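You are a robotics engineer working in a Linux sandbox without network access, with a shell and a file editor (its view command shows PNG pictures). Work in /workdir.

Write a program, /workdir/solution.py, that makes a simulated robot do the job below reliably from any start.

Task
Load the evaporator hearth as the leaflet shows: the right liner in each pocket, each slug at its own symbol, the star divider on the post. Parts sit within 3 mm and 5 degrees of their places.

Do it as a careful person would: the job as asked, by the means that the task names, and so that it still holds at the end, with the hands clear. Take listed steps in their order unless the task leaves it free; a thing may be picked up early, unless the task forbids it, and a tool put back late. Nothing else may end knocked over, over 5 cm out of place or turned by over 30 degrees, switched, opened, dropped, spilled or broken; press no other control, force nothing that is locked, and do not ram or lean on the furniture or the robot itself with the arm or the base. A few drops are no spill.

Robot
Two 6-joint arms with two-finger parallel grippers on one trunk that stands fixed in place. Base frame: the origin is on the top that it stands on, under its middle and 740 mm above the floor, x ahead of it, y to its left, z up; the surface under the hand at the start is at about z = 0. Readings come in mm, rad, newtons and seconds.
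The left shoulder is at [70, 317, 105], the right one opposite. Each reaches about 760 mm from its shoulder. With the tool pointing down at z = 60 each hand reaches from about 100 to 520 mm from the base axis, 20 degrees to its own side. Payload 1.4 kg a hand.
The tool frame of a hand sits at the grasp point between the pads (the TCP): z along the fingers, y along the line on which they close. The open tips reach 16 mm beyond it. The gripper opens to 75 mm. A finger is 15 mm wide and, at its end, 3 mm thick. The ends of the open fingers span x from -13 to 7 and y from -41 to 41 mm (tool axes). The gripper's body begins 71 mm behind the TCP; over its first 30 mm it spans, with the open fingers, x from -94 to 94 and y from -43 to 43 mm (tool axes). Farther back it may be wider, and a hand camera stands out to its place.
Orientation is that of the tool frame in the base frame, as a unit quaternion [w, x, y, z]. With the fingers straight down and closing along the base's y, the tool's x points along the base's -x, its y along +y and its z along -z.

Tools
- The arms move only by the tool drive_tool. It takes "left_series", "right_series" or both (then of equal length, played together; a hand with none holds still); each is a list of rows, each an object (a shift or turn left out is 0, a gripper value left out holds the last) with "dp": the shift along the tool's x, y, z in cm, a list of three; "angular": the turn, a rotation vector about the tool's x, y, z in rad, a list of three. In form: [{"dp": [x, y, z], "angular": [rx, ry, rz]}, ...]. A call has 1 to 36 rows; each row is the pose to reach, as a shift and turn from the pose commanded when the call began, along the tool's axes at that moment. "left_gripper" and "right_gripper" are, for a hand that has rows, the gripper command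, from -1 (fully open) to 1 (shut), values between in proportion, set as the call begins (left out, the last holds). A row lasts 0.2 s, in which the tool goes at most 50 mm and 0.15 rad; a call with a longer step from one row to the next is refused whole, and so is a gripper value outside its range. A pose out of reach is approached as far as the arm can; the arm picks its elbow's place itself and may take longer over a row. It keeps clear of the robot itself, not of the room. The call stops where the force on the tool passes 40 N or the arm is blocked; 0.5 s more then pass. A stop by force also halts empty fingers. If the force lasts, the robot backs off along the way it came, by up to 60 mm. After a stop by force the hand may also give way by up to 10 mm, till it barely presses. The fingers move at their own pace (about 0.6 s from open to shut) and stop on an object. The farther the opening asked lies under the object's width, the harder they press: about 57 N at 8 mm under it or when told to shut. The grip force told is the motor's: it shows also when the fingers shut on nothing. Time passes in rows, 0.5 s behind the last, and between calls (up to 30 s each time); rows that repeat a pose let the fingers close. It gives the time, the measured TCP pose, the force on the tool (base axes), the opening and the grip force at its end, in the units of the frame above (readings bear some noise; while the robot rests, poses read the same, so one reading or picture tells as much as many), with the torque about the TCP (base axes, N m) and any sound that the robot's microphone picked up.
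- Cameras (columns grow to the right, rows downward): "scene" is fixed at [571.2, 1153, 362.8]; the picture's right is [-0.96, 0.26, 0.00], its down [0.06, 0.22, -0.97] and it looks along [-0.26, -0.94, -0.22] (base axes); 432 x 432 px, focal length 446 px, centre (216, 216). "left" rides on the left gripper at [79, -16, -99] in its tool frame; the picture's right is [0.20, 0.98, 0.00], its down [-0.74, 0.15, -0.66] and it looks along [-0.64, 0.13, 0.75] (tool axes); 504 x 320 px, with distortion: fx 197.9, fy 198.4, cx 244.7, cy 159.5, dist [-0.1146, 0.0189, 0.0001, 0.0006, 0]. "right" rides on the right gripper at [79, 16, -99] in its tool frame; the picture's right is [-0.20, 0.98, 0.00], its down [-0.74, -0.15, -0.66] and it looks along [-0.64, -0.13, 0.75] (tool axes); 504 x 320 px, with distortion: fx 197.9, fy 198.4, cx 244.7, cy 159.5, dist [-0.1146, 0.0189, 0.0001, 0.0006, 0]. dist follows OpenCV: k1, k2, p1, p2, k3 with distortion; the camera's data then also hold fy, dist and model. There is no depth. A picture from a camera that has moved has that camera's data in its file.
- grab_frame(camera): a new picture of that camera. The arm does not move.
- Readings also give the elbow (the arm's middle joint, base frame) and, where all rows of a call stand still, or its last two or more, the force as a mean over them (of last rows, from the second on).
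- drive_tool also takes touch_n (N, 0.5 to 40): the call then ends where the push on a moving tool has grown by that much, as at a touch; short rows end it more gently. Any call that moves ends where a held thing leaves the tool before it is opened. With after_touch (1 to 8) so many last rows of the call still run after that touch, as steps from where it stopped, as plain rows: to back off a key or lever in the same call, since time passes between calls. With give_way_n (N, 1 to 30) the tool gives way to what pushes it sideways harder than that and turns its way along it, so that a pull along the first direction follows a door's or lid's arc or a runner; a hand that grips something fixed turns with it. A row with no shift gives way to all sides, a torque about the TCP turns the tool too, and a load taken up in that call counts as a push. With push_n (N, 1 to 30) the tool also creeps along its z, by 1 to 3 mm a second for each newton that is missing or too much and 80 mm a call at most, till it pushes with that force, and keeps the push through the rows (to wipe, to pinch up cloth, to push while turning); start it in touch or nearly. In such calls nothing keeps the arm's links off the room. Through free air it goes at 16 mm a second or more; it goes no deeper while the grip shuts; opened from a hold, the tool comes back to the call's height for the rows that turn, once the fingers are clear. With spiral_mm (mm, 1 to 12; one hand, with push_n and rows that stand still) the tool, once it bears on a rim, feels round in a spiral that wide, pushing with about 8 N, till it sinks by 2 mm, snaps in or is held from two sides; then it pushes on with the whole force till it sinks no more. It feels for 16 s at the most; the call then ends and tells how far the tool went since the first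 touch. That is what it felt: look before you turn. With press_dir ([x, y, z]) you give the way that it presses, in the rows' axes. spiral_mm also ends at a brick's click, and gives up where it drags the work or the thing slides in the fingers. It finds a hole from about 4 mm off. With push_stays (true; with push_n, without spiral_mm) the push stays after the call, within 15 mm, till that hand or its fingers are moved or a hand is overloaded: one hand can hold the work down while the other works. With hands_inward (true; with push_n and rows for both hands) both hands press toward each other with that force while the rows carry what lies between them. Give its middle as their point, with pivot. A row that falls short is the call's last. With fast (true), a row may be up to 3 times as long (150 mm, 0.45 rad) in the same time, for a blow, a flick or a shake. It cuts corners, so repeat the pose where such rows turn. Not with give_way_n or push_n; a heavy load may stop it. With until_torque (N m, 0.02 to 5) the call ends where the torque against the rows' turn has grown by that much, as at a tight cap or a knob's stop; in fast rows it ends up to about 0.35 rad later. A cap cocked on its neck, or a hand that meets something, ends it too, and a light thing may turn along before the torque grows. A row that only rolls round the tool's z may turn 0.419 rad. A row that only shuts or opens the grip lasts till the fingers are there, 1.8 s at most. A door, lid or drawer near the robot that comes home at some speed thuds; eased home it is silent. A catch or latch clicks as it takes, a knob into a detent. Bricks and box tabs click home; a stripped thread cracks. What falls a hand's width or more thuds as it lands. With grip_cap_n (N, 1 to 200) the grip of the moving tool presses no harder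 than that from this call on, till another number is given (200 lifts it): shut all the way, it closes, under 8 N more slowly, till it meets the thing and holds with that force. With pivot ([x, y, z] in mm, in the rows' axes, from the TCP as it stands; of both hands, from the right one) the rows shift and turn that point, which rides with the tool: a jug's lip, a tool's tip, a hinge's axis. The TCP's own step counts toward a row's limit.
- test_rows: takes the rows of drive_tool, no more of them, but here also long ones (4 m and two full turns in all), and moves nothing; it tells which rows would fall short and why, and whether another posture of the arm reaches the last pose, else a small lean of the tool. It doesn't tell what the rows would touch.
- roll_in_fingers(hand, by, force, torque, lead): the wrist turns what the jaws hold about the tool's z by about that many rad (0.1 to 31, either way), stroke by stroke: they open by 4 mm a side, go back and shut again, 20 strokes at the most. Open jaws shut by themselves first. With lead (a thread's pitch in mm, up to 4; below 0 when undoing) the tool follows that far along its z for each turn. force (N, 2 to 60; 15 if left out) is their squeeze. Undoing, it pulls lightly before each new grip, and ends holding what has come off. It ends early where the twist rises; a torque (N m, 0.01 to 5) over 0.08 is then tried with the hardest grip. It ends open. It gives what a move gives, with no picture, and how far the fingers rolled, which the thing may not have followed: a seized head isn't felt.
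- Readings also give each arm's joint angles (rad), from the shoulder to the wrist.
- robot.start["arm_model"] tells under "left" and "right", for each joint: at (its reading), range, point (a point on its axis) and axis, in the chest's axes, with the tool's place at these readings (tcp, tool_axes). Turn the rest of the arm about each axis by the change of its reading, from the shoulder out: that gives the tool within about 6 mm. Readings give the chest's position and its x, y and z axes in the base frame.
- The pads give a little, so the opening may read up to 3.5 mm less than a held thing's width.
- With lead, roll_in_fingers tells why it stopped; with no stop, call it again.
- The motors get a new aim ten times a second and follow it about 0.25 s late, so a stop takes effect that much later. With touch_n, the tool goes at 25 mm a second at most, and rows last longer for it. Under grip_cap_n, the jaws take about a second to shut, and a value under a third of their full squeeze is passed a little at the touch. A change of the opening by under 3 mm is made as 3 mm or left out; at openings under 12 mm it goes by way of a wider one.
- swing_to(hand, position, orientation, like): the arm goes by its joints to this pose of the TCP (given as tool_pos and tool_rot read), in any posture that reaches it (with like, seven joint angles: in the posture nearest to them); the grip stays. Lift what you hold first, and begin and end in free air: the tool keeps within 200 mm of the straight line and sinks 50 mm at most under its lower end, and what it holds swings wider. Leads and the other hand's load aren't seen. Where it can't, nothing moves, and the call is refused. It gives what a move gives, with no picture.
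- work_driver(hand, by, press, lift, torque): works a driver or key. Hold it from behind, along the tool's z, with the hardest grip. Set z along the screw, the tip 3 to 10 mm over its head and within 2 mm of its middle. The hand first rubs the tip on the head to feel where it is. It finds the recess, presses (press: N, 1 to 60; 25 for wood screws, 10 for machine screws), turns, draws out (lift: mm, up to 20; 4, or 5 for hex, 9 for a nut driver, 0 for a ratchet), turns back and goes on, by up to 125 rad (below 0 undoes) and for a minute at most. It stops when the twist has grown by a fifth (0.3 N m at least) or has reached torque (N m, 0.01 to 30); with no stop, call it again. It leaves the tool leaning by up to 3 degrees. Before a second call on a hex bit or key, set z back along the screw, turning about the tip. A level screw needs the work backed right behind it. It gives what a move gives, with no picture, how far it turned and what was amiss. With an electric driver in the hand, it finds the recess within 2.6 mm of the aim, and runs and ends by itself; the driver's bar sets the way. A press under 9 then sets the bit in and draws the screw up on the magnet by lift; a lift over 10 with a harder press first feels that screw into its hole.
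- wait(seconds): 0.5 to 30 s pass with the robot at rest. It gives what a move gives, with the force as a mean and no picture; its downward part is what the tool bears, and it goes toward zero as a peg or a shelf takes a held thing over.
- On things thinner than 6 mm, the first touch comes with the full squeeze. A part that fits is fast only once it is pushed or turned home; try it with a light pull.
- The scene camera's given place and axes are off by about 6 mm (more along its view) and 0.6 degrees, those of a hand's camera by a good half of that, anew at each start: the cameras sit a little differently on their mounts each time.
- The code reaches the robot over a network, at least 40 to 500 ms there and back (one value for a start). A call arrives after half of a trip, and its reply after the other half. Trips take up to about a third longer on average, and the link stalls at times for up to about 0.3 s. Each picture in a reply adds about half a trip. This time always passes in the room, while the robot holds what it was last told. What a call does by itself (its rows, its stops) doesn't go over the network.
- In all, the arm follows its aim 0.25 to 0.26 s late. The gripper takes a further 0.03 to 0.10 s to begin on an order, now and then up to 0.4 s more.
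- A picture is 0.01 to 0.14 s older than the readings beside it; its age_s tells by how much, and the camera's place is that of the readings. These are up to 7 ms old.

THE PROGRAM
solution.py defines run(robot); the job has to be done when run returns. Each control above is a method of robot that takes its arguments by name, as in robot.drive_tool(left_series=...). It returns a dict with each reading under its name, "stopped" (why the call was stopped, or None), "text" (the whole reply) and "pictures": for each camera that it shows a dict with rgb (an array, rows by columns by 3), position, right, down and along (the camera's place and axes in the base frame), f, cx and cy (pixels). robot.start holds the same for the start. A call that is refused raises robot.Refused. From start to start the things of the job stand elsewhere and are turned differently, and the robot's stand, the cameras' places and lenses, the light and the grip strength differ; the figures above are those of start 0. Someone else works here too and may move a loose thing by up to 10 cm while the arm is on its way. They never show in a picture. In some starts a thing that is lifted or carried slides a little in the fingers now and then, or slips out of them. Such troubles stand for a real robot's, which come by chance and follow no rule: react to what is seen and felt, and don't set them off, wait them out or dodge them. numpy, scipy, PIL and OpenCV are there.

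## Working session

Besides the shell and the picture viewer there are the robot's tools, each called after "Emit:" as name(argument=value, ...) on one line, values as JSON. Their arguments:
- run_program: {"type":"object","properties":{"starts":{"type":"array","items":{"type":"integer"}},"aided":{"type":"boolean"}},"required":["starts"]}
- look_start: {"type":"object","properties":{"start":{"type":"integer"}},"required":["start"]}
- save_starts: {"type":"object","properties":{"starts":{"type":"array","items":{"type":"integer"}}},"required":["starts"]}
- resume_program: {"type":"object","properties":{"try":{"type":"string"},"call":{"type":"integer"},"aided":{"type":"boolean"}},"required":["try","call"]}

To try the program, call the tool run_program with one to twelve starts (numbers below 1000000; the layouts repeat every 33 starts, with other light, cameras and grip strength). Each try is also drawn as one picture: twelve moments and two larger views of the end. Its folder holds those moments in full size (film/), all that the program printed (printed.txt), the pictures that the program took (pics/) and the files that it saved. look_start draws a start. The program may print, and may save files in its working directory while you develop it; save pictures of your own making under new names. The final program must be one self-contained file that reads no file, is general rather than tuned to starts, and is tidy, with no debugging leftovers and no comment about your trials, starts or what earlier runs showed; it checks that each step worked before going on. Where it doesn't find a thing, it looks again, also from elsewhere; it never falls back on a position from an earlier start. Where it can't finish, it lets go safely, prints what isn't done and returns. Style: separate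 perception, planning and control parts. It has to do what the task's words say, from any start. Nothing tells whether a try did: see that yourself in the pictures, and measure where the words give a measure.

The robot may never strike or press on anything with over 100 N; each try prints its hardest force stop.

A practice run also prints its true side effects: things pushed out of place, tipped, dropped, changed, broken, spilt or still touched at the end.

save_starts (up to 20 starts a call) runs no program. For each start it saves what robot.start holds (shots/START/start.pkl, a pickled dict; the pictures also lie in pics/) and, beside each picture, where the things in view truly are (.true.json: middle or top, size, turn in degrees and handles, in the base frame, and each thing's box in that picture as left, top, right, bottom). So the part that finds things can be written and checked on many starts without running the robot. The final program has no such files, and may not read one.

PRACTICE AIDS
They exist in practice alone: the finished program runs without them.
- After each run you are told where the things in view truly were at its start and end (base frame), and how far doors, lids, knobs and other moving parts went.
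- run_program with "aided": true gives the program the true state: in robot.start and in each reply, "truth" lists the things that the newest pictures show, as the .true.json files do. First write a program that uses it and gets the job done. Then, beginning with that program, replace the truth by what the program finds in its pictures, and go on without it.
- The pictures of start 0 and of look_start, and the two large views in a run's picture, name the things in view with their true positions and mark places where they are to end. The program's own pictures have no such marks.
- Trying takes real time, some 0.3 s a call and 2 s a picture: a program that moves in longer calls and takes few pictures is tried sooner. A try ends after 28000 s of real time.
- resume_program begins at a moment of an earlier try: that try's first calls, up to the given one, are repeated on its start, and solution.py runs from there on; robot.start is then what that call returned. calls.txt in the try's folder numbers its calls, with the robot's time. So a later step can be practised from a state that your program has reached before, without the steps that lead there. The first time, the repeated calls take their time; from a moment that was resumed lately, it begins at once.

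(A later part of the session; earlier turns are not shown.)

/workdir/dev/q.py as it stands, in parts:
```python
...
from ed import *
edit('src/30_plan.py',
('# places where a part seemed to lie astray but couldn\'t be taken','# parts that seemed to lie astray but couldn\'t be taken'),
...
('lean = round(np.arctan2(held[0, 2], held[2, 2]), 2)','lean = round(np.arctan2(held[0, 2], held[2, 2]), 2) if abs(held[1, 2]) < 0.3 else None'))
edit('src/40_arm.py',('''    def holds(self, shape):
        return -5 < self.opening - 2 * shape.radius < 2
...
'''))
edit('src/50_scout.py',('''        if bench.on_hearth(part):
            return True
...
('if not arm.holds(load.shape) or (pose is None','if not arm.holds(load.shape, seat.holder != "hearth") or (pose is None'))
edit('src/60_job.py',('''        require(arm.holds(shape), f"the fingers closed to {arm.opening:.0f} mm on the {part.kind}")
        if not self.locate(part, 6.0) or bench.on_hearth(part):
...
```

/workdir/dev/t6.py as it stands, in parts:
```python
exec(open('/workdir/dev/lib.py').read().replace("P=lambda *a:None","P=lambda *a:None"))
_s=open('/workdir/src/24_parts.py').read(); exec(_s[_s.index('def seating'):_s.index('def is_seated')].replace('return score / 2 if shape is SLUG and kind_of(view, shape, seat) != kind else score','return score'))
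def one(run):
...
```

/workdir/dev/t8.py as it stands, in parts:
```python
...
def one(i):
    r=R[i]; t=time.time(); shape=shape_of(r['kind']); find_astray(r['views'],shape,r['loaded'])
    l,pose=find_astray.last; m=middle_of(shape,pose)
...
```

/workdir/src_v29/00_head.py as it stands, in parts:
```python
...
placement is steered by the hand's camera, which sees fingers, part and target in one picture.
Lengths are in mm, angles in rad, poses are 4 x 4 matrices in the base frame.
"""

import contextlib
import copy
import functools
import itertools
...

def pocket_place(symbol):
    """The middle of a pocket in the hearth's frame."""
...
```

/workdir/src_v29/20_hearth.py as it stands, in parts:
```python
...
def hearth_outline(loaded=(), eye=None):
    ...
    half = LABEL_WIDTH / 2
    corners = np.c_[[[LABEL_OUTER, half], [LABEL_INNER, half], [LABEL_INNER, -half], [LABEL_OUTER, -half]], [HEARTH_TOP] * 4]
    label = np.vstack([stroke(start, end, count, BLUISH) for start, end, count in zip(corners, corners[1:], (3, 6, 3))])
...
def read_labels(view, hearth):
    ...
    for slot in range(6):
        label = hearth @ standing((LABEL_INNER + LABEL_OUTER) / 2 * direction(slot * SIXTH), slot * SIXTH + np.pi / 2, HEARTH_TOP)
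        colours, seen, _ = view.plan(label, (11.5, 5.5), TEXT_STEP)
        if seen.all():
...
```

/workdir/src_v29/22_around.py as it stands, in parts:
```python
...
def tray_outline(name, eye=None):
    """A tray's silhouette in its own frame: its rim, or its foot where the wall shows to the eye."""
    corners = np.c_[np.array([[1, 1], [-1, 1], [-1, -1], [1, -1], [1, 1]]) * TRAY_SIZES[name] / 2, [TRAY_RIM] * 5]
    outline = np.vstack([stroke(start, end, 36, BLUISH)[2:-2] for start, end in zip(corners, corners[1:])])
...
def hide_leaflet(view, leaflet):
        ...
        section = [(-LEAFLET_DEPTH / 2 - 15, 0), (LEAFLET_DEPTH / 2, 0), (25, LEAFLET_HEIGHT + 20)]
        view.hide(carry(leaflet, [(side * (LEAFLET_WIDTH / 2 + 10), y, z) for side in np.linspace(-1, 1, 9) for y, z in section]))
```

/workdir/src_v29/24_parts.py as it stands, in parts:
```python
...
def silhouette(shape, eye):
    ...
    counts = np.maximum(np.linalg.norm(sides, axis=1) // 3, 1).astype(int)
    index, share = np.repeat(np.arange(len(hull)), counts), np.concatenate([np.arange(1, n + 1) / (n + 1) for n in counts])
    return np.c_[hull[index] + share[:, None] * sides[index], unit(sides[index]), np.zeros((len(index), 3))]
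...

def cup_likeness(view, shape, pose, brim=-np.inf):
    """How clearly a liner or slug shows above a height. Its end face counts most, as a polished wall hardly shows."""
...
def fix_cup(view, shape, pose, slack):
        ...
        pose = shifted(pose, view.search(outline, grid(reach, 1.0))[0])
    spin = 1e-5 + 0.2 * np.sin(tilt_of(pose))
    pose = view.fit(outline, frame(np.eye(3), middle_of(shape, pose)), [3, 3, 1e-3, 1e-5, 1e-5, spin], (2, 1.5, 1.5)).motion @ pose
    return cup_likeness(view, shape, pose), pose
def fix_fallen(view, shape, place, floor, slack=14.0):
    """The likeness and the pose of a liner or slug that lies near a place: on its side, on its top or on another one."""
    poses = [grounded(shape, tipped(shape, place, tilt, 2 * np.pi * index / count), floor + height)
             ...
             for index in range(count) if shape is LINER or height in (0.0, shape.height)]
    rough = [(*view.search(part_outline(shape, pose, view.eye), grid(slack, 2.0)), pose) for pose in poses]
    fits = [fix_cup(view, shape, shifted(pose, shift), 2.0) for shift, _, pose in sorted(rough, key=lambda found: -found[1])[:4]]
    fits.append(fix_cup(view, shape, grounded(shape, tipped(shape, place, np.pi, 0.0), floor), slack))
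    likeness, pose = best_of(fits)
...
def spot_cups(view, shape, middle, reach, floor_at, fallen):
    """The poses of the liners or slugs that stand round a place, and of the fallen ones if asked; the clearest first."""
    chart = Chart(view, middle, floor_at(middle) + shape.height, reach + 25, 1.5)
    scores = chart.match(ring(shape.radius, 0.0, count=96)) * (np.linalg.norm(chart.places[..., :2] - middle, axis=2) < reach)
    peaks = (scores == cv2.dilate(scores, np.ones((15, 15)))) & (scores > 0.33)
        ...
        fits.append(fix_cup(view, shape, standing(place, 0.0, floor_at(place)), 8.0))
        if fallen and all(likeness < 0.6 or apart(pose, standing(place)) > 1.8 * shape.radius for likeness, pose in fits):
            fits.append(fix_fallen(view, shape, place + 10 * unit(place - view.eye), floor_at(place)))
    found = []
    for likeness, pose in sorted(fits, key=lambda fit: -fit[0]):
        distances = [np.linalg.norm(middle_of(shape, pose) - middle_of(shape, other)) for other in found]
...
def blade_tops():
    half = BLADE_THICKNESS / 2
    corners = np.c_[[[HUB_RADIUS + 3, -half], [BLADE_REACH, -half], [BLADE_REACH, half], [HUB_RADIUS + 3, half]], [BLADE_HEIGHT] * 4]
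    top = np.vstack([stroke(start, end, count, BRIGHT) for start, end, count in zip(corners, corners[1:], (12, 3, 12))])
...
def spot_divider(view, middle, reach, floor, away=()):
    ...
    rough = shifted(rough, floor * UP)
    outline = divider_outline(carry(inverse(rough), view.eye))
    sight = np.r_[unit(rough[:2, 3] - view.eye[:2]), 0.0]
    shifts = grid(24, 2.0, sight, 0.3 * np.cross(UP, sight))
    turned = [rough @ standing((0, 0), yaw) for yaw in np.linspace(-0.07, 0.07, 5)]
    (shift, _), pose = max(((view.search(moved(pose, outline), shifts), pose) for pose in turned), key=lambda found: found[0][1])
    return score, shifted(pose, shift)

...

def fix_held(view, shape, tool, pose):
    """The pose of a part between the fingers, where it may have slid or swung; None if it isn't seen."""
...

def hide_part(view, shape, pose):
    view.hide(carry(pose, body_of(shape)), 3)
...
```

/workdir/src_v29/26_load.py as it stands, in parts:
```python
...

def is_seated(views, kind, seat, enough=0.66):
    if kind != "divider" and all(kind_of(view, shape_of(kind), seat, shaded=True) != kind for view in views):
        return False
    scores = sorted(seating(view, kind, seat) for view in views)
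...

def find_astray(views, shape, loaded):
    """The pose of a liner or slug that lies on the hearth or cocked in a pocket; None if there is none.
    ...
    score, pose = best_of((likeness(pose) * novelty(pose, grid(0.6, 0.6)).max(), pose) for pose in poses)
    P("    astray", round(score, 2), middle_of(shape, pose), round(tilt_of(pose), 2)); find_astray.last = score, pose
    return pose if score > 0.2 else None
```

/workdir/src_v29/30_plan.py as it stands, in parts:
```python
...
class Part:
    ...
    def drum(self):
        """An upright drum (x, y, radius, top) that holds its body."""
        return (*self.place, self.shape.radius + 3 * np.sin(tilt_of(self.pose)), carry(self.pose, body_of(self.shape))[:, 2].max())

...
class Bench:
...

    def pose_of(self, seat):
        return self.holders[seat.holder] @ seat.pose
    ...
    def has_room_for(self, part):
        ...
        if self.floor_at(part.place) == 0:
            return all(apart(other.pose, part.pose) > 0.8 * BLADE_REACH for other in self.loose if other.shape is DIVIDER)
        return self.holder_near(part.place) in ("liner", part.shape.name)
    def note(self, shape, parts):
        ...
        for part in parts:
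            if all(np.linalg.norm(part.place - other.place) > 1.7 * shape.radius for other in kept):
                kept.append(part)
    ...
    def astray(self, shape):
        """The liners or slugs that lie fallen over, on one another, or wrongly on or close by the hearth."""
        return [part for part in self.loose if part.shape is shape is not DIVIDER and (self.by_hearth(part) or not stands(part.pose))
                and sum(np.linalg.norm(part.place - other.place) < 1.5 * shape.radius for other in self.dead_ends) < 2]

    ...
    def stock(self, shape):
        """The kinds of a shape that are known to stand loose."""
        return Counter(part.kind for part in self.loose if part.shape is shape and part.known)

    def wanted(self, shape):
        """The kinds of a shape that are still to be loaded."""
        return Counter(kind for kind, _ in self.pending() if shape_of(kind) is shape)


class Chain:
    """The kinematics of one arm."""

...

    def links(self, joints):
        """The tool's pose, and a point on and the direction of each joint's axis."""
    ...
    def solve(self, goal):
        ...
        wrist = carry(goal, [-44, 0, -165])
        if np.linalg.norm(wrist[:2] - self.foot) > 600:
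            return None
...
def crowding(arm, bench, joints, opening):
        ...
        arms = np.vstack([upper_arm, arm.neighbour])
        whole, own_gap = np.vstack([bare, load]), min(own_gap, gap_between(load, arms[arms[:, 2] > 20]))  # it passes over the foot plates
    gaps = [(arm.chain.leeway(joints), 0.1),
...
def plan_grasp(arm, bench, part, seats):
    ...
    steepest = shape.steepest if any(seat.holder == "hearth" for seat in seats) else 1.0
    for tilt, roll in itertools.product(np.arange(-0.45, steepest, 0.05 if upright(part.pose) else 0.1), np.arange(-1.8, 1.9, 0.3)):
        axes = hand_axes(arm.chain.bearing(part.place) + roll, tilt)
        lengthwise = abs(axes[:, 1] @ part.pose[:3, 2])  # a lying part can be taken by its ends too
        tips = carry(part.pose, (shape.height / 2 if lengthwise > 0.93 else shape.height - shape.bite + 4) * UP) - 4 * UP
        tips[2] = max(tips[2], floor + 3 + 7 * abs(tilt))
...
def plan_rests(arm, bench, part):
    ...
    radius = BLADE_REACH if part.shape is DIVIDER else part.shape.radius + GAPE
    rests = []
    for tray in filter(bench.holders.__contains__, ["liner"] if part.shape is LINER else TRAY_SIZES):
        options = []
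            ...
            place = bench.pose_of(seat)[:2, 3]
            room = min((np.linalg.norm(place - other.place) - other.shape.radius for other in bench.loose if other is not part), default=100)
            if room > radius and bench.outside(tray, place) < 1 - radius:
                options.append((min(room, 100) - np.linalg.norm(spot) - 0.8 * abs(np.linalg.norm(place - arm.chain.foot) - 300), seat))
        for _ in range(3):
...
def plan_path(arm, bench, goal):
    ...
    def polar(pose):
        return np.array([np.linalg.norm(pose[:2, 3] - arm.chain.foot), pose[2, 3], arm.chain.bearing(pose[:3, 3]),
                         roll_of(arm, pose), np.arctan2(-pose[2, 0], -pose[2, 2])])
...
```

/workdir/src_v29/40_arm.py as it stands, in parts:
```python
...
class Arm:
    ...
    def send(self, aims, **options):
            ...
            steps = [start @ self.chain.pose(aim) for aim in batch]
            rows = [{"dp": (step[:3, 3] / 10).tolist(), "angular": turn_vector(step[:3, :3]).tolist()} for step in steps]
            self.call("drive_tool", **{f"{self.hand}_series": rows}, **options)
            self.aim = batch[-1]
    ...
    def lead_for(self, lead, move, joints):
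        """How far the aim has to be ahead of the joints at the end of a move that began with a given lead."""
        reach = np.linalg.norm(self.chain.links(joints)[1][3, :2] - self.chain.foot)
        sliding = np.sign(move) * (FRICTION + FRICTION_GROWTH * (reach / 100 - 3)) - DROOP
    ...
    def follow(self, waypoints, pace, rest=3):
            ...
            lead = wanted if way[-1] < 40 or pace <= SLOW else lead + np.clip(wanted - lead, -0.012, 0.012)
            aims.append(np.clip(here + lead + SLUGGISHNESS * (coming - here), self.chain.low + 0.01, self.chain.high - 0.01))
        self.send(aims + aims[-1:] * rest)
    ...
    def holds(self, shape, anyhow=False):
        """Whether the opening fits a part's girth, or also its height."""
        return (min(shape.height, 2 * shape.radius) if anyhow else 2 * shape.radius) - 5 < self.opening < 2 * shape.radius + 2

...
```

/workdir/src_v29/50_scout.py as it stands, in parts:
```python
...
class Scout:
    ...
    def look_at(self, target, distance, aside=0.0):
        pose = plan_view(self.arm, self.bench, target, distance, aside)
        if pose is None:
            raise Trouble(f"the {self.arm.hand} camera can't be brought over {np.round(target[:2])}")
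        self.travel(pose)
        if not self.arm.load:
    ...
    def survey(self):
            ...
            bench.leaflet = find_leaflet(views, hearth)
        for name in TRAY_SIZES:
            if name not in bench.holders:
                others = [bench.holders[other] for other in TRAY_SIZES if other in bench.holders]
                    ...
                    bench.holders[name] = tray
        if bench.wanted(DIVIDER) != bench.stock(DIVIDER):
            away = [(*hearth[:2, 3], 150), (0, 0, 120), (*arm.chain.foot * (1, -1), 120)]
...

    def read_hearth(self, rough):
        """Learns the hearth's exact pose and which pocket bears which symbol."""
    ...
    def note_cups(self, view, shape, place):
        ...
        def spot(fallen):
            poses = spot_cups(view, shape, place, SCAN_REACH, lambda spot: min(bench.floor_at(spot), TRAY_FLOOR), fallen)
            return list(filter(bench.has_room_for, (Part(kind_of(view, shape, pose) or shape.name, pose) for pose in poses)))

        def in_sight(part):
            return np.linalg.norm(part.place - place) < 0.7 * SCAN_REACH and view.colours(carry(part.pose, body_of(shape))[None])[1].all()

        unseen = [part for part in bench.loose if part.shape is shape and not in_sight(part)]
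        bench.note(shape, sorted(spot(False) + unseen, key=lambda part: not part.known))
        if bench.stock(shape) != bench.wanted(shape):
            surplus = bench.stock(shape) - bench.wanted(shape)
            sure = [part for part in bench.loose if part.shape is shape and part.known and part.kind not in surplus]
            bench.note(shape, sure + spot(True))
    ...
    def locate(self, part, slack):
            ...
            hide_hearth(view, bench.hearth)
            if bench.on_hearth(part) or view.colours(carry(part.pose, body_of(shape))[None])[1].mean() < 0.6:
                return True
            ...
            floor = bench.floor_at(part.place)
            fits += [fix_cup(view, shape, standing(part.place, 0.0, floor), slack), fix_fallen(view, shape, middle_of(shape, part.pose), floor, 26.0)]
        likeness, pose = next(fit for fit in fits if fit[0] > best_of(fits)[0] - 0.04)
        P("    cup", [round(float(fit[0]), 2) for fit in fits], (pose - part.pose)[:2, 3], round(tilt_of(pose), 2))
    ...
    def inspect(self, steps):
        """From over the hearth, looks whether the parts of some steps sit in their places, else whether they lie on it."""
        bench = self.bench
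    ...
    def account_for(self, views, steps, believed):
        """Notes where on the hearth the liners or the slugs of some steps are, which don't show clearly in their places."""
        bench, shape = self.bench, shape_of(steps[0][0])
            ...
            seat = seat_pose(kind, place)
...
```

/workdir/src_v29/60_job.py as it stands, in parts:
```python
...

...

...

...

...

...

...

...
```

```bash
cd /workdir; python3 - <<'E'
import sys; sys.path.insert(0,'dev')
from ed import *
edit('src/00_head.py',
('''Lengths are in mm, angles in rad, poses are 4 x 4 matrices in the base frame.
''','''Lengths are in mm, angles in rad, poses are 4 x 4 matrices in the base frame.

Perception fits the outlines of the known things to pictures. Planning keeps what is known of the
bench and chooses views, grasps and paths. Control moves the arms, checks each step and recovers
parts that were moved or have slipped.
'''),
('''def pocket_place(''','''def ranked(scored):
    """Tuples that begin with a score, the highest first."""
    return sorted(scored, key=lambda entry: -entry[0])


def at_height(places, height):
    return np.c_[places, np.full(len(places), height)]


def pocket_place('''))
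edit('src/20_hearth.py',
("np.c_[[[LABEL_OUTER, half], [LABEL_INNER, half], [LABEL_INNER, -half], [LABEL_OUTER, -half]], [HEARTH_TOP] * 4]",
 "at_height([(LABEL_OUTER, half), (LABEL_INNER, half), (LABEL_INNER, -half), (LABEL_OUTER, -half)],\n                        HEARTH_TOP)"),
("        label = hearth @ standing((LABEL_INNER + LABEL_OUTER) / 2 * direction(slot * SIXTH), slot * SIXTH + np.pi / 2, HEARTH_TOP)\n",
 "        middle = (LABEL_INNER + LABEL_OUTER) / 2 * direction(slot * SIXTH)\n        label = hearth @ standing(middle, slot * SIXTH + np.pi / 2, HEARTH_TOP)\n"))
edit('src/22_around.py',
("np.c_[np.array([[1, 1], [-1, 1], [-1, -1], [1, -1], [1, 1]]) * TRAY_SIZES[name] / 2, [TRAY_RIM] * 5]","at_height(np.array([(1, 1), (-1, 1), (-1, -1), (1, -1), (1, 1)]) * TRAY_SIZES[name] / 2, TRAY_RIM)"),
("        view.hide(carry(leaflet, [(side * (LEAFLET_WIDTH / 2 + 10), y, z) for side in np.linspace(-1, 1, 9) for y, z in section]))",
 "        across = np.linspace(-1, 1, 9) * (LEAFLET_WIDTH / 2 + 10)\n        view.hide(carry(leaflet, [(x, y, z) for x in across for y, z in section]))"))
edit('src/24_parts.py',
("    index, share = np.repeat(np.arange(len(hull)), counts), np.concatenate([np.arange(1, n + 1) / (n + 1) for n in counts])",
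 "    index = np.repeat(np.arange(len(hull)), counts)\n    share = np.concatenate([np.arange(1, count + 1) / (count + 1) for count in counts])"),
("""    spin = 1e-5 + 0.2 * np.sin(tilt_of(pose))
    pose = view.fit(outline, frame(np.eye(3), middle_of(shape, pose)), [3, 3, 1e-3, 1e-5, 1e-5, spin], (2, 1.5, 1.5)).motion @ pose""",
"""    spread = [3, 3, 1e-3, 1e-5, 1e-5, 1e-5 + 0.2 * np.sin(tilt_of(pose))]
    pose = view.fit(outline, frame(np.eye(3), middle_of(shape, pose)), spread, (2, 1.5, 1.5)).motion @ pose"""),
("that lies near a place: on its side, on its top or on another one.","that lies near a place: on its side, its top or another one."),
("""    rough = [(*view.search(part_outline(shape, pose, view.eye), grid(slack, 2.0)), pose) for pose in poses]
    fits = [fix_cup(view, shape, shifted(pose, shift), 2.0) for shift, _, pose in sorted(rough, key=lambda found: -found[1])[:4]]
""","""    rough = ranked(slide(view, shape, pose, grid(slack, 2.0)) for pose in poses)
    fits = [fix_cup(view, shape, pose, 2.0) for _, pose in rough[:4]]
"""),
('''def cup_likeness(''','''def slide(view, shape, pose, shifts):
    """The score and the pose of a part after the one of some shifts that suits the picture best."""
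    shift, score = view.search(part_outline(shape, pose, view.eye), shifts)
    return score, shifted(pose, shift)


def share_in_sight(view, shape, pose):
    return view.colours(carry(pose, body_of(shape))[None])[1].mean()


def cup_likeness('''),
("that stand round a place, and of the fallen ones if asked; the clearest first.","that stand round a place, and of fallen ones if asked; the clearest first."),
("    scores = chart.match(ring(shape.radius, 0.0, count=96)) * (np.linalg.norm(chart.places[..., :2] - middle, axis=2) < reach)",
 "    near = np.linalg.norm(chart.places[..., :2] - middle, axis=2) < reach\n    scores = chart.match(ring(shape.radius, 0.0, count=96)) * near"),
("        if fallen and all(likeness < 0.6 or apart(pose, standing(place)) > 1.8 * shape.radius for likeness, pose in fits):",
 "        there = [likeness for likeness, pose in fits if apart(pose, standing(place)) < 1.8 * shape.radius]\n        if fallen and max(there, default=0.0) < 0.6:"),
("sorted(fits, key=lambda fit: -fit[0])","ranked(fits)"),
("""    half = BLADE_THICKNESS / 2
    corners = np.c_[[[HUB_RADIUS + 3, -half], [BLADE_REACH, -half], [BLADE_REACH, half], [HUB_RADIUS + 3, half]], [BLADE_HEIGHT] * 4]""",
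"""    root, half = HUB_RADIUS + 3, BLADE_THICKNESS / 2
    corners = at_height([(root, -half), (BLADE_REACH, -half), (BLADE_REACH, half), (root, half)], BLADE_HEIGHT)"""),
("""    outline = divider_outline(carry(inverse(rough), view.eye))
    sight""","    sight"),
("""    (shift, _), pose = max(((view.search(moved(pose, outline), shifts), pose) for pose in turned), key=lambda found: found[0][1])
    return score, shifted(pose, shift)""","""    return score, best_of(slide(view, DIVIDER, pose, shifts) for pose in turned)[1]"""))
between('src/24_parts.py','def fix_held(','def hide_part','''def fix_held(view, shape, tool, gripped):
    """The pose of a part between the fingers, where it may have slid or swung; None if it isn't seen."""
    def pivot(pose):
        return frame(tool[:3, :3], carry(pose, (shape.height - shape.bite / 2) * UP))

    def match(swing, twist, slides):
        swung = pivot(gripped) @ frame(turn([0, swing, 0]), 0) @ inverse(pivot(gripped)) @ gripped
        fitness, slid = slide(view, shape, swung @ standing((0, 0), twist), np.outer(slides, UP))
        return fitness - 0.15 * abs(swing), slid

    twists = np.linspace(-0.15, 0.15, 11) if shape is DIVIDER else [0.0]
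    score, pose = match(0.0, 0.0, [-0.5, 0.0, 0.5])
    fix_held.s = [score]
    for margin, swings in ((0.04, [0.0]), (0.1 if shape is DIVIDER else 0.22, np.arange(-0.48, 0.49, 0.06))):
        other = best_of(match(swing, twist, np.arange(-9, 5, 0.25)) for swing in swings for twist in twists)
        fix_held.s.append(other[0])
        if other[0] > score + margin:
            score, pose = other
    if shape is DIVIDER:
        pose = view.fit(part_outline(shape, pose, view.eye), pivot(pose), [1, 1, 1, 0.02, 0.04, 0.03]).motion @ pose
    return pose if score > 0.25 else None


''')
between('src/26_load.py','def find_astray(',None,'''class HearthSearch:
    """Seeks a liner or slug that lies on the hearth or cocked in a pocket.

    It has to show clearly, and by edges that the hearth with what is loaded doesn't account for.
    """

    def __init__(self, views, shape, loaded):
        self.views, self.shape, self.loaded = views, shape, loaded
        known = np.vstack([ring(*edge, centre=pocket_place(symbol), count=200)
                           for symbol in SYMBOLS for edge in pocket_section(loaded, symbol)])
        self.blinded = [view.without(known) for view in views]
        bare = [symbol for symbol in SYMBOLS if shape is LINER and is_bare(views, symbol)]
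        self.sound = bare + [place for kind, place in loaded  # the pockets that look as they should
                             if shape_of(kind) is shape and is_seated(views, kind, seat_pose(kind, place))]

    def in_doubt(self, places):
        return np.all([np.linalg.norm(places[:, :2] - pocket_place(symbol), axis=1) > 14 for symbol in self.sound], 0)

    def likeness(self, pose):
        return np.mean(sorted(cup_likeness(view, self.shape, pose, HEARTH_TOP) for view in self.views)[-2:])

    def novelty(self, pose, shifts):
        scores = [view.scores(part_outline(self.shape, pose, view.eye), shifts) for view in self.blinded]
        return np.sort(scores, axis=0)[-2:].mean(0)

    def spots(self):
        """The places over which something round shows best."""
        places = grid(HEARTH_RADIUS, 2.0)
        scores = np.max([sum(view.scores(ring(self.shape.radius, height), places) for view in self.blinded)
                         for height in HEARTH_TOP + np.array([12, 18, 24, 30])], axis=0)
        scores *= self.in_doubt(places) * (np.linalg.norm(places, axis=1) < HEARTH_RADIUS - 4)
        peaks = scores == cv2.dilate(scores.reshape(int(np.sqrt(len(places))), -1), np.ones((13, 13))).ravel()
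        return places[peaks][np.argsort(-scores[peaks])[:3]]

    def lay(self, place, attitude):
        """The score and the best pose of a part that touches the surface near a place."""
        pose, shifts = tipped(self.shape, place + POST_TOP * UP, *attitude), grid(12, 2.0)
        solid = np.vstack([body_of(self.shape)[::2] * (share, share, 1) for share in (1.0, 0.8, 0.5)])
        points = carry(pose, solid) + shifts[:, None]
        shifts[:, 2] = np.max(relief(self.loaded, points) - points[..., 2], axis=1)
        score, shift = best_of(zip(self.novelty(pose, shifts) * self.in_doubt(place + shifts), shifts))
        return score, shifted(pose, shift)

    def find(self):
        """The part's pose; None if there is none."""
        rough = ranked(self.lay(place, attitude) for place in self.spots() for attitude in ATTITUDES)
        poses = [polish(self.likeness, self.shape, pose) for _, pose in rough[:6]]
        score, pose = best_of((self.likeness(pose) * self.novelty(pose, grid(0.6, 0.6)).max(), pose) for pose in poses)
        P("    astray", round(score, 2), middle_of(self.shape, pose), round(tilt_of(pose), 2)); self.last = score, pose
        return pose if score > 0.2 else None


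''')
edit('src/26_load.py',("def is_seated(views, kind, seat, enough=0.66):\n",'def is_seated(views, kind, seat, enough=0.66):\n    """Whether some views show a part of the right kind in a seat: one of them well, or two nearly as well."""\n'))
edit('src/30_plan.py',
("        return (*self.place, self.shape.radius + 3 * np.sin(tilt_of(self.pose)), carry(self.pose, body_of(self.shape))[:, 2].max())",
 "        top = carry(self.pose, body_of(self.shape))[:, 2].max()\n        return (*self.place, self.shape.radius + 3 * np.sin(tilt_of(self.pose)), top)\n\n    def distance(self, place):\n        return np.linalg.norm(self.place - place)"),
("            return all(apart(other.pose, part.pose) > 0.8 * BLADE_REACH for other in self.loose if other.shape is DIVIDER)",
 "            return all(star.distance(part.place) > 0.8 * BLADE_REACH for star in self.parts(DIVIDER))"),
("    def pose_of(self, seat):","    def parts(self, shape):\n        return [part for part in self.loose if part.shape is shape]\n\n    def pose_of(self, seat):"),
("if all(np.linalg.norm(part.place - other.place) > 1.7 * shape.radius for other in kept):","if all(part.distance(other.place) > 1.7 * shape.radius for other in kept):"),
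("""        return [part for part in self.loose if part.shape is shape is not DIVIDER and (self.by_hearth(part) or not stands(part.pose))
                and sum(np.linalg.norm(part.place - other.place) < 1.5 * shape.radius for other in self.dead_ends) < 2]""",
"""        return [part for part in self.parts(shape)
                if shape is not DIVIDER and (self.by_hearth(part) or not stands(part.pose))
                and sum(part.distance(other.place) < 1.5 * shape.radius for other in self.dead_ends) < 2]"""),
("Counter(part.kind for part in self.loose if part.shape is shape and part.known)","Counter(part.kind for part in self.parts(shape) if part.known)"),
("""for kind, _ in self.pending() if shape_of(kind) is shape)
""","""for kind, _ in self.pending() if shape_of(kind) is shape)

    def all_found(self, shape):
        return self.stock(shape) == self.wanted(shape)
"""),
("    def links(self, joints):","    def distance(self, place):\n        return np.linalg.norm(place[:2] - self.foot)\n\n    def links(self, joints):"),
("if np.linalg.norm(wrist[:2] - self.foot) > 600:","if self.distance(wrist) > 600:"),
("        whole, own_gap = np.vstack([bare, load]), min(own_gap, gap_between(load, arms[arms[:, 2] > 20]))  # it passes over the foot plates",
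 "        own_gap = min(own_gap, gap_between(load, arms[arms[:, 2] > 20]))  # it passes over the foot plates\n        whole = np.vstack([bare, load])"),
("    for tilt, roll in itertools.product(np.arange(-0.45, steepest, 0.05 if upright(part.pose) else 0.1), np.arange(-1.8, 1.9, 0.3)):",
 "    tilts = np.arange(-0.45, steepest, 0.05 if upright(part.pose) else 0.1)\n    for tilt, roll in itertools.product(tilts, np.arange(-1.8, 1.9, 0.3)):"),
("        tips = carry(part.pose, (shape.height / 2 if lengthwise > 0.93 else shape.height - shape.bite + 4) * UP) - 4 * UP",
 "        height = shape.height / 2 if lengthwise > 0.93 else shape.height - shape.bite + 4\n        tips = carry(part.pose, height * UP) - 4 * UP"),
("""            room = min((np.linalg.norm(place - other.place) - other.shape.radius for other in bench.loose if other is not part), default=100)
""","""            room = min([100, *(other.distance(place) - other.shape.radius for other in others)])
"""),
("    rests = []\n","    others = [other for other in bench.loose if other is not part]\n    rests = []\n"),
("options.append((min(room, 100) - np.linalg.norm(spot) - 0.8 * abs(np.linalg.norm(place - arm.chain.foot) - 300), seat))","options.append((room - np.linalg.norm(spot) - 0.8 * abs(arm.chain.distance(place) - 300), seat))"),
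("np.array([np.linalg.norm(pose[:2, 3] - arm.chain.foot), pose[2, 3]","np.array([arm.chain.distance(pose[:3, 3]), pose[2, 3]"))
edit('src/40_arm.py',
("""turn_vector(step[:3, :3]).tolist()} for step in steps]""","""turn_vector(step[:3, :3]).tolist()}
                    for step in steps]"""),
("            aims.append(np.clip(here + lead + SLUGGISHNESS * (coming - here), self.chain.low + 0.01, self.chain.high - 0.01))",
 "            aim = here + lead + SLUGGISHNESS * (coming - here)\n            aims.append(np.clip(aim, self.chain.low + 0.01, self.chain.high - 0.01))"),
("reach = np.linalg.norm(self.chain.links(joints)[1][3, :2] - self.chain.foot)","reach = self.chain.distance(self.chain.links(joints)[1][3])"),
("        return (min(shape.height, 2 * shape.radius) if anyhow else 2 * shape.radius) - 5 < self.opening < 2 * shape.radius + 2",
 "        width = 2 * shape.radius\n        return (min(shape.height, width) if anyhow else width) - 5 < self.opening < width + 2"),
("fits a part's girth,","fits a part's width,"))
edit('src/50_scout.py',
("""            poses = spot_cups(view, shape, place, SCAN_REACH, lambda spot: min(bench.floor_at(spot), TRAY_FLOOR), fallen)
            return list(filter(bench.has_room_for, (Part(kind_of(view, shape, pose) or shape.name, pose) for pose in poses)))
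""","""            poses = spot_cups(view, shape, place, SCAN_REACH, lambda at: min(bench.floor_at(at), TRAY_FLOOR), fallen)
            parts = [Part(kind_of(view, shape, pose) or shape.name, pose) for pose in poses]
            return [part for part in parts if bench.has_room_for(part)]
"""),
("return np.linalg.norm(part.place - place) < 0.7 * SCAN_REACH and view.colours(carry(part.pose, body_of(shape))[None])[1].all()","return part.distance(place) < 0.7 * SCAN_REACH and share_in_sight(view, shape, part.pose) == 1"),
("[part for part in bench.loose if part.shape is shape and not in_sight(part)]","[part for part in bench.parts(shape) if not in_sight(part)]"),
("        if bench.stock(shape) != bench.wanted(shape):\n","        if not bench.all_found(shape):\n"),
("[part for part in bench.loose if part.shape is shape and part.known and part.kind not in surplus]","[part for part in bench.parts(shape) if part.known and part.kind not in surplus]"),
("view.colours(carry(part.pose, body_of(shape))[None])[1].mean() < 0.6","share_in_sight(view, shape, part.pose) < 0.6"),
("floor), slack), fix_fallen(","floor), slack),\n                     fix_fallen("),
("From over the hearth, looks whether the parts of some steps sit in their places, else whether they lie on it.","Looks whether the parts of some steps sit in their places, else whether they lie on the hearth."),
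("Notes where on the hearth the liners or the slugs of some steps are, which don't show clearly in their places.","Notes where on the hearth some liners or slugs are that don't show clearly in their places."),
("        pose = find_astray(views[-4:], shape, bench.loaded) if pose is None else pose\n","        if pose is None:\n            pose = HearthSearch(views[-4:], shape, bench.loaded).find()\n"),
("""            seat = seat_pose(kind, place)
            offset = np.inf if pose is None else np.linalg.norm(middle_of(shape, pose) - middle_of(shape, seat)) + 6 * tilt_of(pose)
""","""            seat, offset = seat_pose(kind, place), np.inf
            if pose is not None:
                offset = np.linalg.norm(middle_of(shape, pose) - middle_of(shape, seat)) + 6 * tilt_of(pose)
"""),
("is_seated(views, kind, seat, 0.45):","is_seated(views, kind, seat, 0.45):  # faint, but nothing lies amiss there"),
("filter(believed.__contains__, steps)","[step for step in steps if step in believed]"),
("[part for part in bench.loose if part.shape is shape and not bench.by_hearth(part)]","[part for part in bench.parts(shape) if not bench.by_hearth(part)]"),
("""        for name in TRAY_SIZES:
            if name not in bench.holders:""","""        self.note_trays(views, middle)
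        if not bench.all_found(DIVIDER):
            self.note_stars(views, middle, hearth)
        if bench.hearth is None:
            self.read_hearth(hearth)

    def note_trays(self, views, middle):
        bench = self.bench
        for name in TRAY_SIZES:
            if name not in bench.holders:"""))
between('src/50_scout.py',"        if bench.wanted(DIVIDER) != bench.stock(DIVIDER):","    def read_hearth",'''
    def note_stars(self, views, middle, hearth):
        """Notes the places where the divider may stand."""
        bench = self.bench
        away = [(*hearth[:2, 3], 150), (0, 0, 120), (*self.arm.chain.foot * (1, -1), 120)]
        away += [(*holder[:2, 3], 110) for holder in bench.holders.values()]
        for view in views:
            hide_leaflet(view, bench.leaflet)
        stars = ranked(spot_divider(view, middle, 560, 0.0, away) for view in views)
        P("    star", [(round(float(score), 2), *pose[:2, 3].astype(int).tolist()) for score, pose in stars])
        bench.hints[DIVIDER] = [pose[:2, 3] for score, pose in stars[::-1] if score > 0.4]
        bench.note(DIVIDER, [Part(DIVIDER.name, standing(place)) for place in bench.hints[DIVIDER][-1:]])

''')
edit('src/30_plan.py',('''    for tray in filter(bench.holders.__contains__, ["liner"] if part.shape is LINER else TRAY_SIZES):''','''    for tray in [name for name in TRAY_SIZES if name in bench.holders and (name == "liner" or part.shape is not LINER)]:'''))
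edit('src/60_job.py',
("""        require(arm.holds(shape, part in bench.astray(shape)), f"the fingers closed to {arm.opening:.0f} mm on the {part.kind}")
        if not arm.holds(shape):
            part.pose = tipped(shape, middle_of(shape, part.pose), np.pi / 2, np.arctan2(arm.pose[1, 1], arm.pose[0, 1]))
""","""        require(arm.holds(shape, part in bench.astray(shape)), f"the fingers have missed the {part.kind}")
        self.take_up(part)

    def take_up(self, part):
        \"\"\"Notes how a part sits between the closed fingers, and lifts it.\"\"\"
        arm, bench, shape = self.arm, self.bench, part.shape
        if not arm.holds(shape):  # it is held by its ends
            heading = np.arctan2(arm.pose[1, 1], arm.pose[0, 1])
            part.pose = tipped(shape, middle_of(shape, part.pose), np.pi / 2, heading)
"""),
("    def pick(self, part, grasp):\n",'    def pick(self, part, grasp):\n        """Comes down on a part with two close looks, and grips it."""\n'),
("    def place(self, seat):\n",'    def place(self, seat):\n        """Carries the held part to a seat, lowers it into it and lets go."""\n'),
("    def put_aside(self):\n",'    def put_aside(self):\n        """Sets the held part down in a tray."""\n'),
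("""        if missing and shape in bench.upset and (bench.by_hearth(astray[0]) if astray else bench.outside("hearth", place) < 0):
            handler.inspect([next(step for step in bench.pending() if step[0] == kind) for kind in missing] + bench.on_top())
""","""        at_hearth = bench.by_hearth(astray[0]) if astray else bench.outside("hearth", place) < 0
        if missing and at_hearth and shape in bench.upset:
            steps = [next(step for step in bench.pending() if step[0] == kind) for kind in missing]
            handler.inspect(steps + bench.on_top())
"""),
("cheapest([(np.linalg.norm(part.place - handler.arm.chain.foot) / 100, handler) for handler in handlers],","cheapest([(handler.arm.chain.distance(part.place) / 100, handler) for handler in handlers],"),
("""            free = rest is not None and plan_path(arm, bench, shifted(bench.pose_of(seat) @ rest, HOVER * UP) @ inverse(load.pose))
            return effort if free else np.inf

        seats = plan_rests(self.left.arm, bench, load)
        seat, _ = cheapest([((seat.holder != load.shape.name) + apart(bench.pose_of(seat), arm.pose) / 200, seat) for seat in seats], cost)
""","""            if rest is None:
                return np.inf
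            goal = shifted(bench.pose_of(seat) @ rest, HOVER * UP) @ inverse(load.pose)
            return effort if plan_path(arm, bench, goal) else np.inf

        seat, _ = cheapest([((seat.holder != load.shape.name) + apart(bench.pose_of(seat), arm.pose) / 200, seat)
                            for seat in plan_rests(self.left.arm, bench, load)], cost)
"""),
("(np.linalg.norm(place - handler.arm.chain.foot) for handler in","(handler.arm.chain.distance(place) for handler in"),
("key=lambda part: np.linalg.norm(part.place - self.left.arm.chain.foot))","key=lambda part: self.left.arm.chain.distance(part.place))"),
("if bench.stock(shape) == bench.wanted(shape) or (bench","if bench.all_found(shape) or (bench"),
("part.known or bench.stock(shape) != bench.wanted(shape)]","part.known or not bench.all_found(shape)]"),
("        if bench.stock(shape) == bench.wanted(shape):\n","        if bench.all_found(shape):\n"),
("""    def attempt(self):
        try:
            yield
        except Trouble as trouble:""","""    def attempt(self):
        \"\"\"Backs off where a step doesn't work, or where a picture gives nothing to reckon with.\"\"\"
        try:
            yield
        except (Trouble, ValueError, cv2.error) as trouble:"""))
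between('src/60_job.py',"    def run(self):","def run(robot)",'''    def finish(self):
        """Empties the hand, takes it clear of the work and tells what isn't done."""
        if self.active.arm.load:
            with self.attempt():
                self.put_aside()
        if self.active.arm.load:
            self.active.let_go()
        for _ in range(2):
            with self.attempt():
                self.active.park()
        undone = ", ".join(f"{kind} at {place}" for kind, place in self.bench.pending())
        print(f"Not done: {undone}." if undone else "The hearth is loaded.")

    def run(self):
        bench, tries = self.bench, Counter()
        with self.attempt():
            self.active.arm.reset(self.active.arm.joints)
        while bench.pending() and tries[bench.pending()[0]] < ATTEMPTS:
            step = bench.pending()[0]
            tries[step] += 1
            with self.attempt():
                self.work_on(step)
        self.finish()


''')
edit('dev/t8.py',("find_astray(r['views'],shape,r['loaded'])","S=HearthSearch(r['views'],shape,r['loaded']); S.find()"),("find_astray.last","S.last"))
E
python3 dev/final.py; awk 'length>120' solution.py; python3 -c "
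import numpy as np; print(np.__version__, issubclass(np.linalg.LinAlgError,ValueError))
import ast,builtins,re
s=open('solution.py').read(); t=ast.parse(s)
defs={n.name for n in ast.walk(t) if isinstance(n,(ast.FunctionDef,ast.ClassDef))}|{n.id for n in ast.walk(t) if isinstance(n,ast.Name) and isinstance(n.ctx,ast.Store)}|{a.arg for a in ast.walk(t) if isinstance(a,ast.arg)}|{(a.asname or a.name) for n in ast.walk(t) if isinstance(n,(ast.Import,ast.ImportFrom)) for a in n.names}
print('undef',{n.id for n in ast.walk(t) if isinstance(n,ast.Name)}-defs-set(dir(builtins)))
print('unused',[d for d in defs if len(re.findall(r'\b'+d+r'\b',s))<2])
for f in ast.walk(t):
    if isinstance(f,ast.FunctionDef):
        st={n.id for n in ast.walk(f) if isinstance(n,ast.Name) and isinstance(n.ctx,ast.Store)}|{a.arg for a in f.args.args}; ld={n.id for n in ast.walk(f) if isinstance(n,ast.Name) and isinstance(n.ctx,ast.Load)}
        if st-ld-{'_'}: print(f.name,st-ld)
"; OMP_NUM_THREADS=1 python3 dev/t8.py;  cat src/*.py dev/trace.py > solution.py
```

```text
2.3.5 True
undef {'refusal', 'trouble'}
unused []
0 Ti l0.40 t19 err[-2. -2. -0.] t0 9s | 1 Al l0.12 t41 - 8s | 2 Al l0.12 t42 - 9s | 3 Ge l0.12 t28 - 9s | 4 grap l0.38 t1 err[1. 1. 3.] t0 9s | 5 grap l0.09 t51 - 8s | 6 grap l0.10 t51 - 10s | 7 SiO2 l0.35 t3 err[0. 0. 0.] t0 9s | 8 grap l0.14 t24 - 10s | 9 grap l0.09 t48 - 9s | 10 grap l0.09 t46 - 9s | 11 alum l0.52 t17 err[-0.  0.  3.] t20 10s | 12 alum l0.52 t18 err[-0. -0.  3.] t20 9s | 13 moly l0.08 t53 - 10s | 14 moly l0.17 t36 err[-3. -3.  5.] t2 9s | 15 moly l0.18 t43 err[-3. -4.  5.] t2 9s | 16 grap l0.12 t43 - 9s | 17 Al l0.09 t52 - 9s | 18 Al l0.09 t49 - 9s | 19 grap l0.33 t4 err[-1.  1.  0.] t0 9s | 20 moly l0.31 t21 err[-0.  1.  1.] t27 9s | 21 moly l0.29 t24 err[-0.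 -0. -1.] t27 10s | 22 Ti l0.42 t22 err[-0. -3.  1.] t0 9s | 23 Ti l0.41 t21 err[ 1. -3.  1.] t0 9s | 24 Au l0.42 t7 err[-29.  61. -24.] t0 8s | 25 grap l0.30 t78 err[-0.  2.  3.] t75 9s | 26 grap l0.24 t100 err[0. 4. 7.] t98 10s
```

```bash
cd /workdir && ls && ls src dev && wc -l src/*.py solution.py && cat dev/final.py && cat dev/trace.py && cat dev/s.py
```

```text
dev
pics
runs
shots
solution.py
src
src_v24
src_v29
start0
view
dev:
base.py
bias.py
core.py
ds.py
ds2.py
e1.py
e2.py
e3.py
e4.py
e5.py
e6.py
e7.py
e8.py
ed.py
f.sh
f1.py
f2.py
final.py
fr.py
h.py
hb.py
kin.pkl
lib.py
m1.py
m2.py
m3.py
m4.py
mont.py
o.sh
p1.py
p2.py
q.py
s.py
st.py
t1.py
t10.py
t11.py
t12.py
t2.py
t3.py
t4.py
t5.pkl
t5.py
t6.pkl
t6.py
t7.pkl
t7.py
t8.py
t8v.py
t9.pkl
t9.py
tr.py
trace.py
v.py
z.py

src:
00_head.py
10_view.py
15_plan_view.py
20_hearth.py
22_around.py
24_parts.py
26_load.py
30_plan.py
40_arm.py
50_scout.py
60_job.py
   186 src/00_head.py
   222 src/10_view.py
   103 src/15_plan_view.py
    75 src/20_hearth.py
    85 src/22_around.py
   237 src/24_parts.py
   118 src/26_load.py
   451 src/30_plan.py
   216 src/40_arm.py
   237 src/50_scout.py
   328 src/60_job.py
  2322 solution.py
  4580 total
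import glob,re
s=''.join(open(f).read() for f in sorted(glob.glob('/workdir/src/*.py')))
s=''.join(l for l in s.splitlines(True) if not re.match(r'\s*(P\(|level\.fit =|read_labels\.scores|find_leaflet\.score|fix_held\.s\b)',l))
open('/workdir/solution.py','w').write(s.rstrip()+'\n')


# ---- dev tracing
import pickle as _pk, time as _tm, traceback as _tb
_run = run
def run(robot):
    np.set_printoptions(precision=1, suppress=True, linewidth=220)
    out = open('out.txt', 'w'); LOG = []; G = globals(); cur = {}
    def P(*a): print(*a, file=out, flush=True)
    G['P'] = P
    def flush():
        if 'im' in cur: cv2.imwrite(f"v{cur['n']:03d}.jpg", cur.pop('im')[:480], [1, 88])
    _view = Arm.view
    def view(self, picture=None, read=None):
        if picture is not None: return _view(self, picture, read)
        flush(); r = self.robot.grab_frame(camera=self.hand); p = r['pictures'][self.hand]; v = _view(self, p)
        tag = '/'.join(f.name for f in _tb.extract_stack()[-3:-1]); b = cur['job'].bench
        LOG.append(dict(tag=tag, hand=self.hand, pic=p, read=self.read_pose, opening=self.opening, truth=r.get('truth'), lean=self.lesson.lean, rise=self.lesson.rise, joints=self.joints, doubt=self.doubt,
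                        mount=self.mount, balance=self.balance, load=self.load and (self.load.kind, self.load.pose), holders=dict(b.holders), leaflet=b.leaflet,
                        loose=[(q.kind, q.pose) for q in b.loose], loaded=list(b.loaded)))
        cur.update(v=v, n=len(LOG) - 1, im=cv2.resize(np.ascontiguousarray(np.asarray(p['rgb'])[..., ::-1]), None, fx=2, fy=2, interpolation=cv2.INTER_CUBIC))
        cv2.putText(cur['im'], f"{cur['n']} {tag}", (150, 20), 0, .6, (0, 255, 255), 1, cv2.LINE_AA)
        P(f"v{cur['n']} t{self.reply['time']:.0f} {tag}", self.pose[:3, 3], f"tilt {np.degrees(np.arctan2(-self.pose[2,0],-self.pose[2,2])):.0f} roll {np.degrees(roll_of(self,self.pose)):.0f} open {self.opening:.1f} F", self.reading('force'))
        return v
    Arm.view = view
    _fit = View.fit
    def fit(self, outline, *a, **k):
        f = _fit(self, outline, *a, **k); cur['fit'] = f
        if self is cur.get('v') and 'im' in cur and f.quality > .3 and (len(a) < 3 or a[2][-1] < 2):
            for p in (self.pixels(moved(f.motion, outline)[:, :3]) + .5) * 2 - .5: cv2.circle(cur['im'], tuple(np.round(np.clip(p, -9999, 9999) * 16).astype(int).tolist()), 8, (0, 255, 0), -1, cv2.LINE_AA, 4)
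        return f
    View.fit = fit
    def wrap_(name, show):
        f = G[name]
        def g(*a, **k):
            t = _tm.process_time(); r = f(*a, **k); s = show(r, *a); t = _tm.process_time() - t
            if s or t > 2: P('   ', name, s, f'[{t:.1f}s]' if t > 1 else '')
            return r
        G[name] = g
    def d6(m): return np.r_[m[:3, 3], np.degrees(turn_vector(m[:3, :3]))]
    wrap_('level', lambda r, arm, v, p, *a: f"q{G['level'].fit.quality:.2f} s{G['level'].fit.seen:.2f} " + ('None' if r is None else f"d{r[:2,3]-p[:2,3]} lean{np.degrees(arm.lesson.lean[:2])} rise {arm.lesson.rise:.1f}"))
    wrap_('fix_held', lambda r, v, sh, tool, p, *a: f"q{fix_held.s[0]:.2f}/{fix_held.s[1]:.2f}/{fix_held.s[2]:.2f} " + ('None' if r is None else '' if r is p else f"top{carry(inverse(tool)@r,sh.height*UP)} was{carry(inverse(tool)@p,sh.height*UP)} rot{np.degrees(tool[:3,:3].T@turn_vector(r[:3,:3]@p[:3,:3].T))}"))
    wrap_('plan_grasp', lambda r, *a: '' if r[0] is not None else 'None'); wrap_('plan_path', lambda r, *a: '' if r is not None else 'None')
    _call = Arm.call
    def call(self, control, **k):
        try: _call(self, control, **k)
        finally:
            reply = self.reply
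            if reply['stopped'] or 'short' in reply['text'] or reply.get('sound'): P('   !!', reply['time'], self.pose[:3, 3], self.opening, [l for l in reply['text'].splitlines() if not l.startswith(('left_', 'right_', 'chest', 'time'))])
    Arm.call = call
    MOVES = []; _follow = Arm.follow
    def follow(self, waypoints, pace, rest=3, **k):
        a = (self.joints, self.aim); _follow(self, waypoints, pace, rest, **k)
        MOVES.append(dict(hand=self.hand, start=a[0], aim0=a[1], want=waypoints[-1], aim=self.aim, got=self.joints, pace=pace, rest=rest, way=np.array(waypoints), n=len(LOG)))
    Arm.follow = follow
    _init = Job.__init__
    def init(self, robot): _init(self, robot); cur['job'] = self
    Job.__init__ = init
    _ti = Trouble.__init__
    def ti(self, *a): _ti(self, *a); P('   TROUBLE', *a)
    Trouble.__init__ = ti
    try: _run(robot)
    except Exception: _tb.print_exc(limit=-3); P(_tb.format_exc())
    flush(); _pk.dump(dict(start=dict(robot.start), log=LOG, moves=MOVES), open('log.pkl', 'wb'))
# dev/s.py RUNPREFIX : summary of odd lines
import sys,glob,re
for f in sorted(glob.glob(f'/workdir/runs/{sys.argv[1]}*/out.txt')):
    v='';out=[]
    for l in open(f):
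        if re.match(r'v\d',l): v=l.split()[0]
        m=re.match(r'\s+level q([\d.]+)',l)
        if 'TROUBLE' in l or 'ODD' in l or '!!' in l or 'Error' in l or (m and float(m[1])<.55) or re.search(r'\[\d\d+\.\ds\]',l) or (' was[' in l and float(re.search(r'/([\d.]+)',l)[1])>float(re.search(r'q([\d.]+)',l)[1])+.05): out.append(v+' '+re.sub(' +',' ',l.strip())[:200])
    print(f.split('/')[-2],v,*out[:int(sys.argv[2]) if len(sys.argv)>2 else 6],sep='\n   ' if out else ' ')
```

```bash
cd /workdir && cat src/*.py dev/trace.py > solution.py && python3 -c "import ast;ast.parse(open('solution.py').read())" && echo ok
```

```text
ok
```

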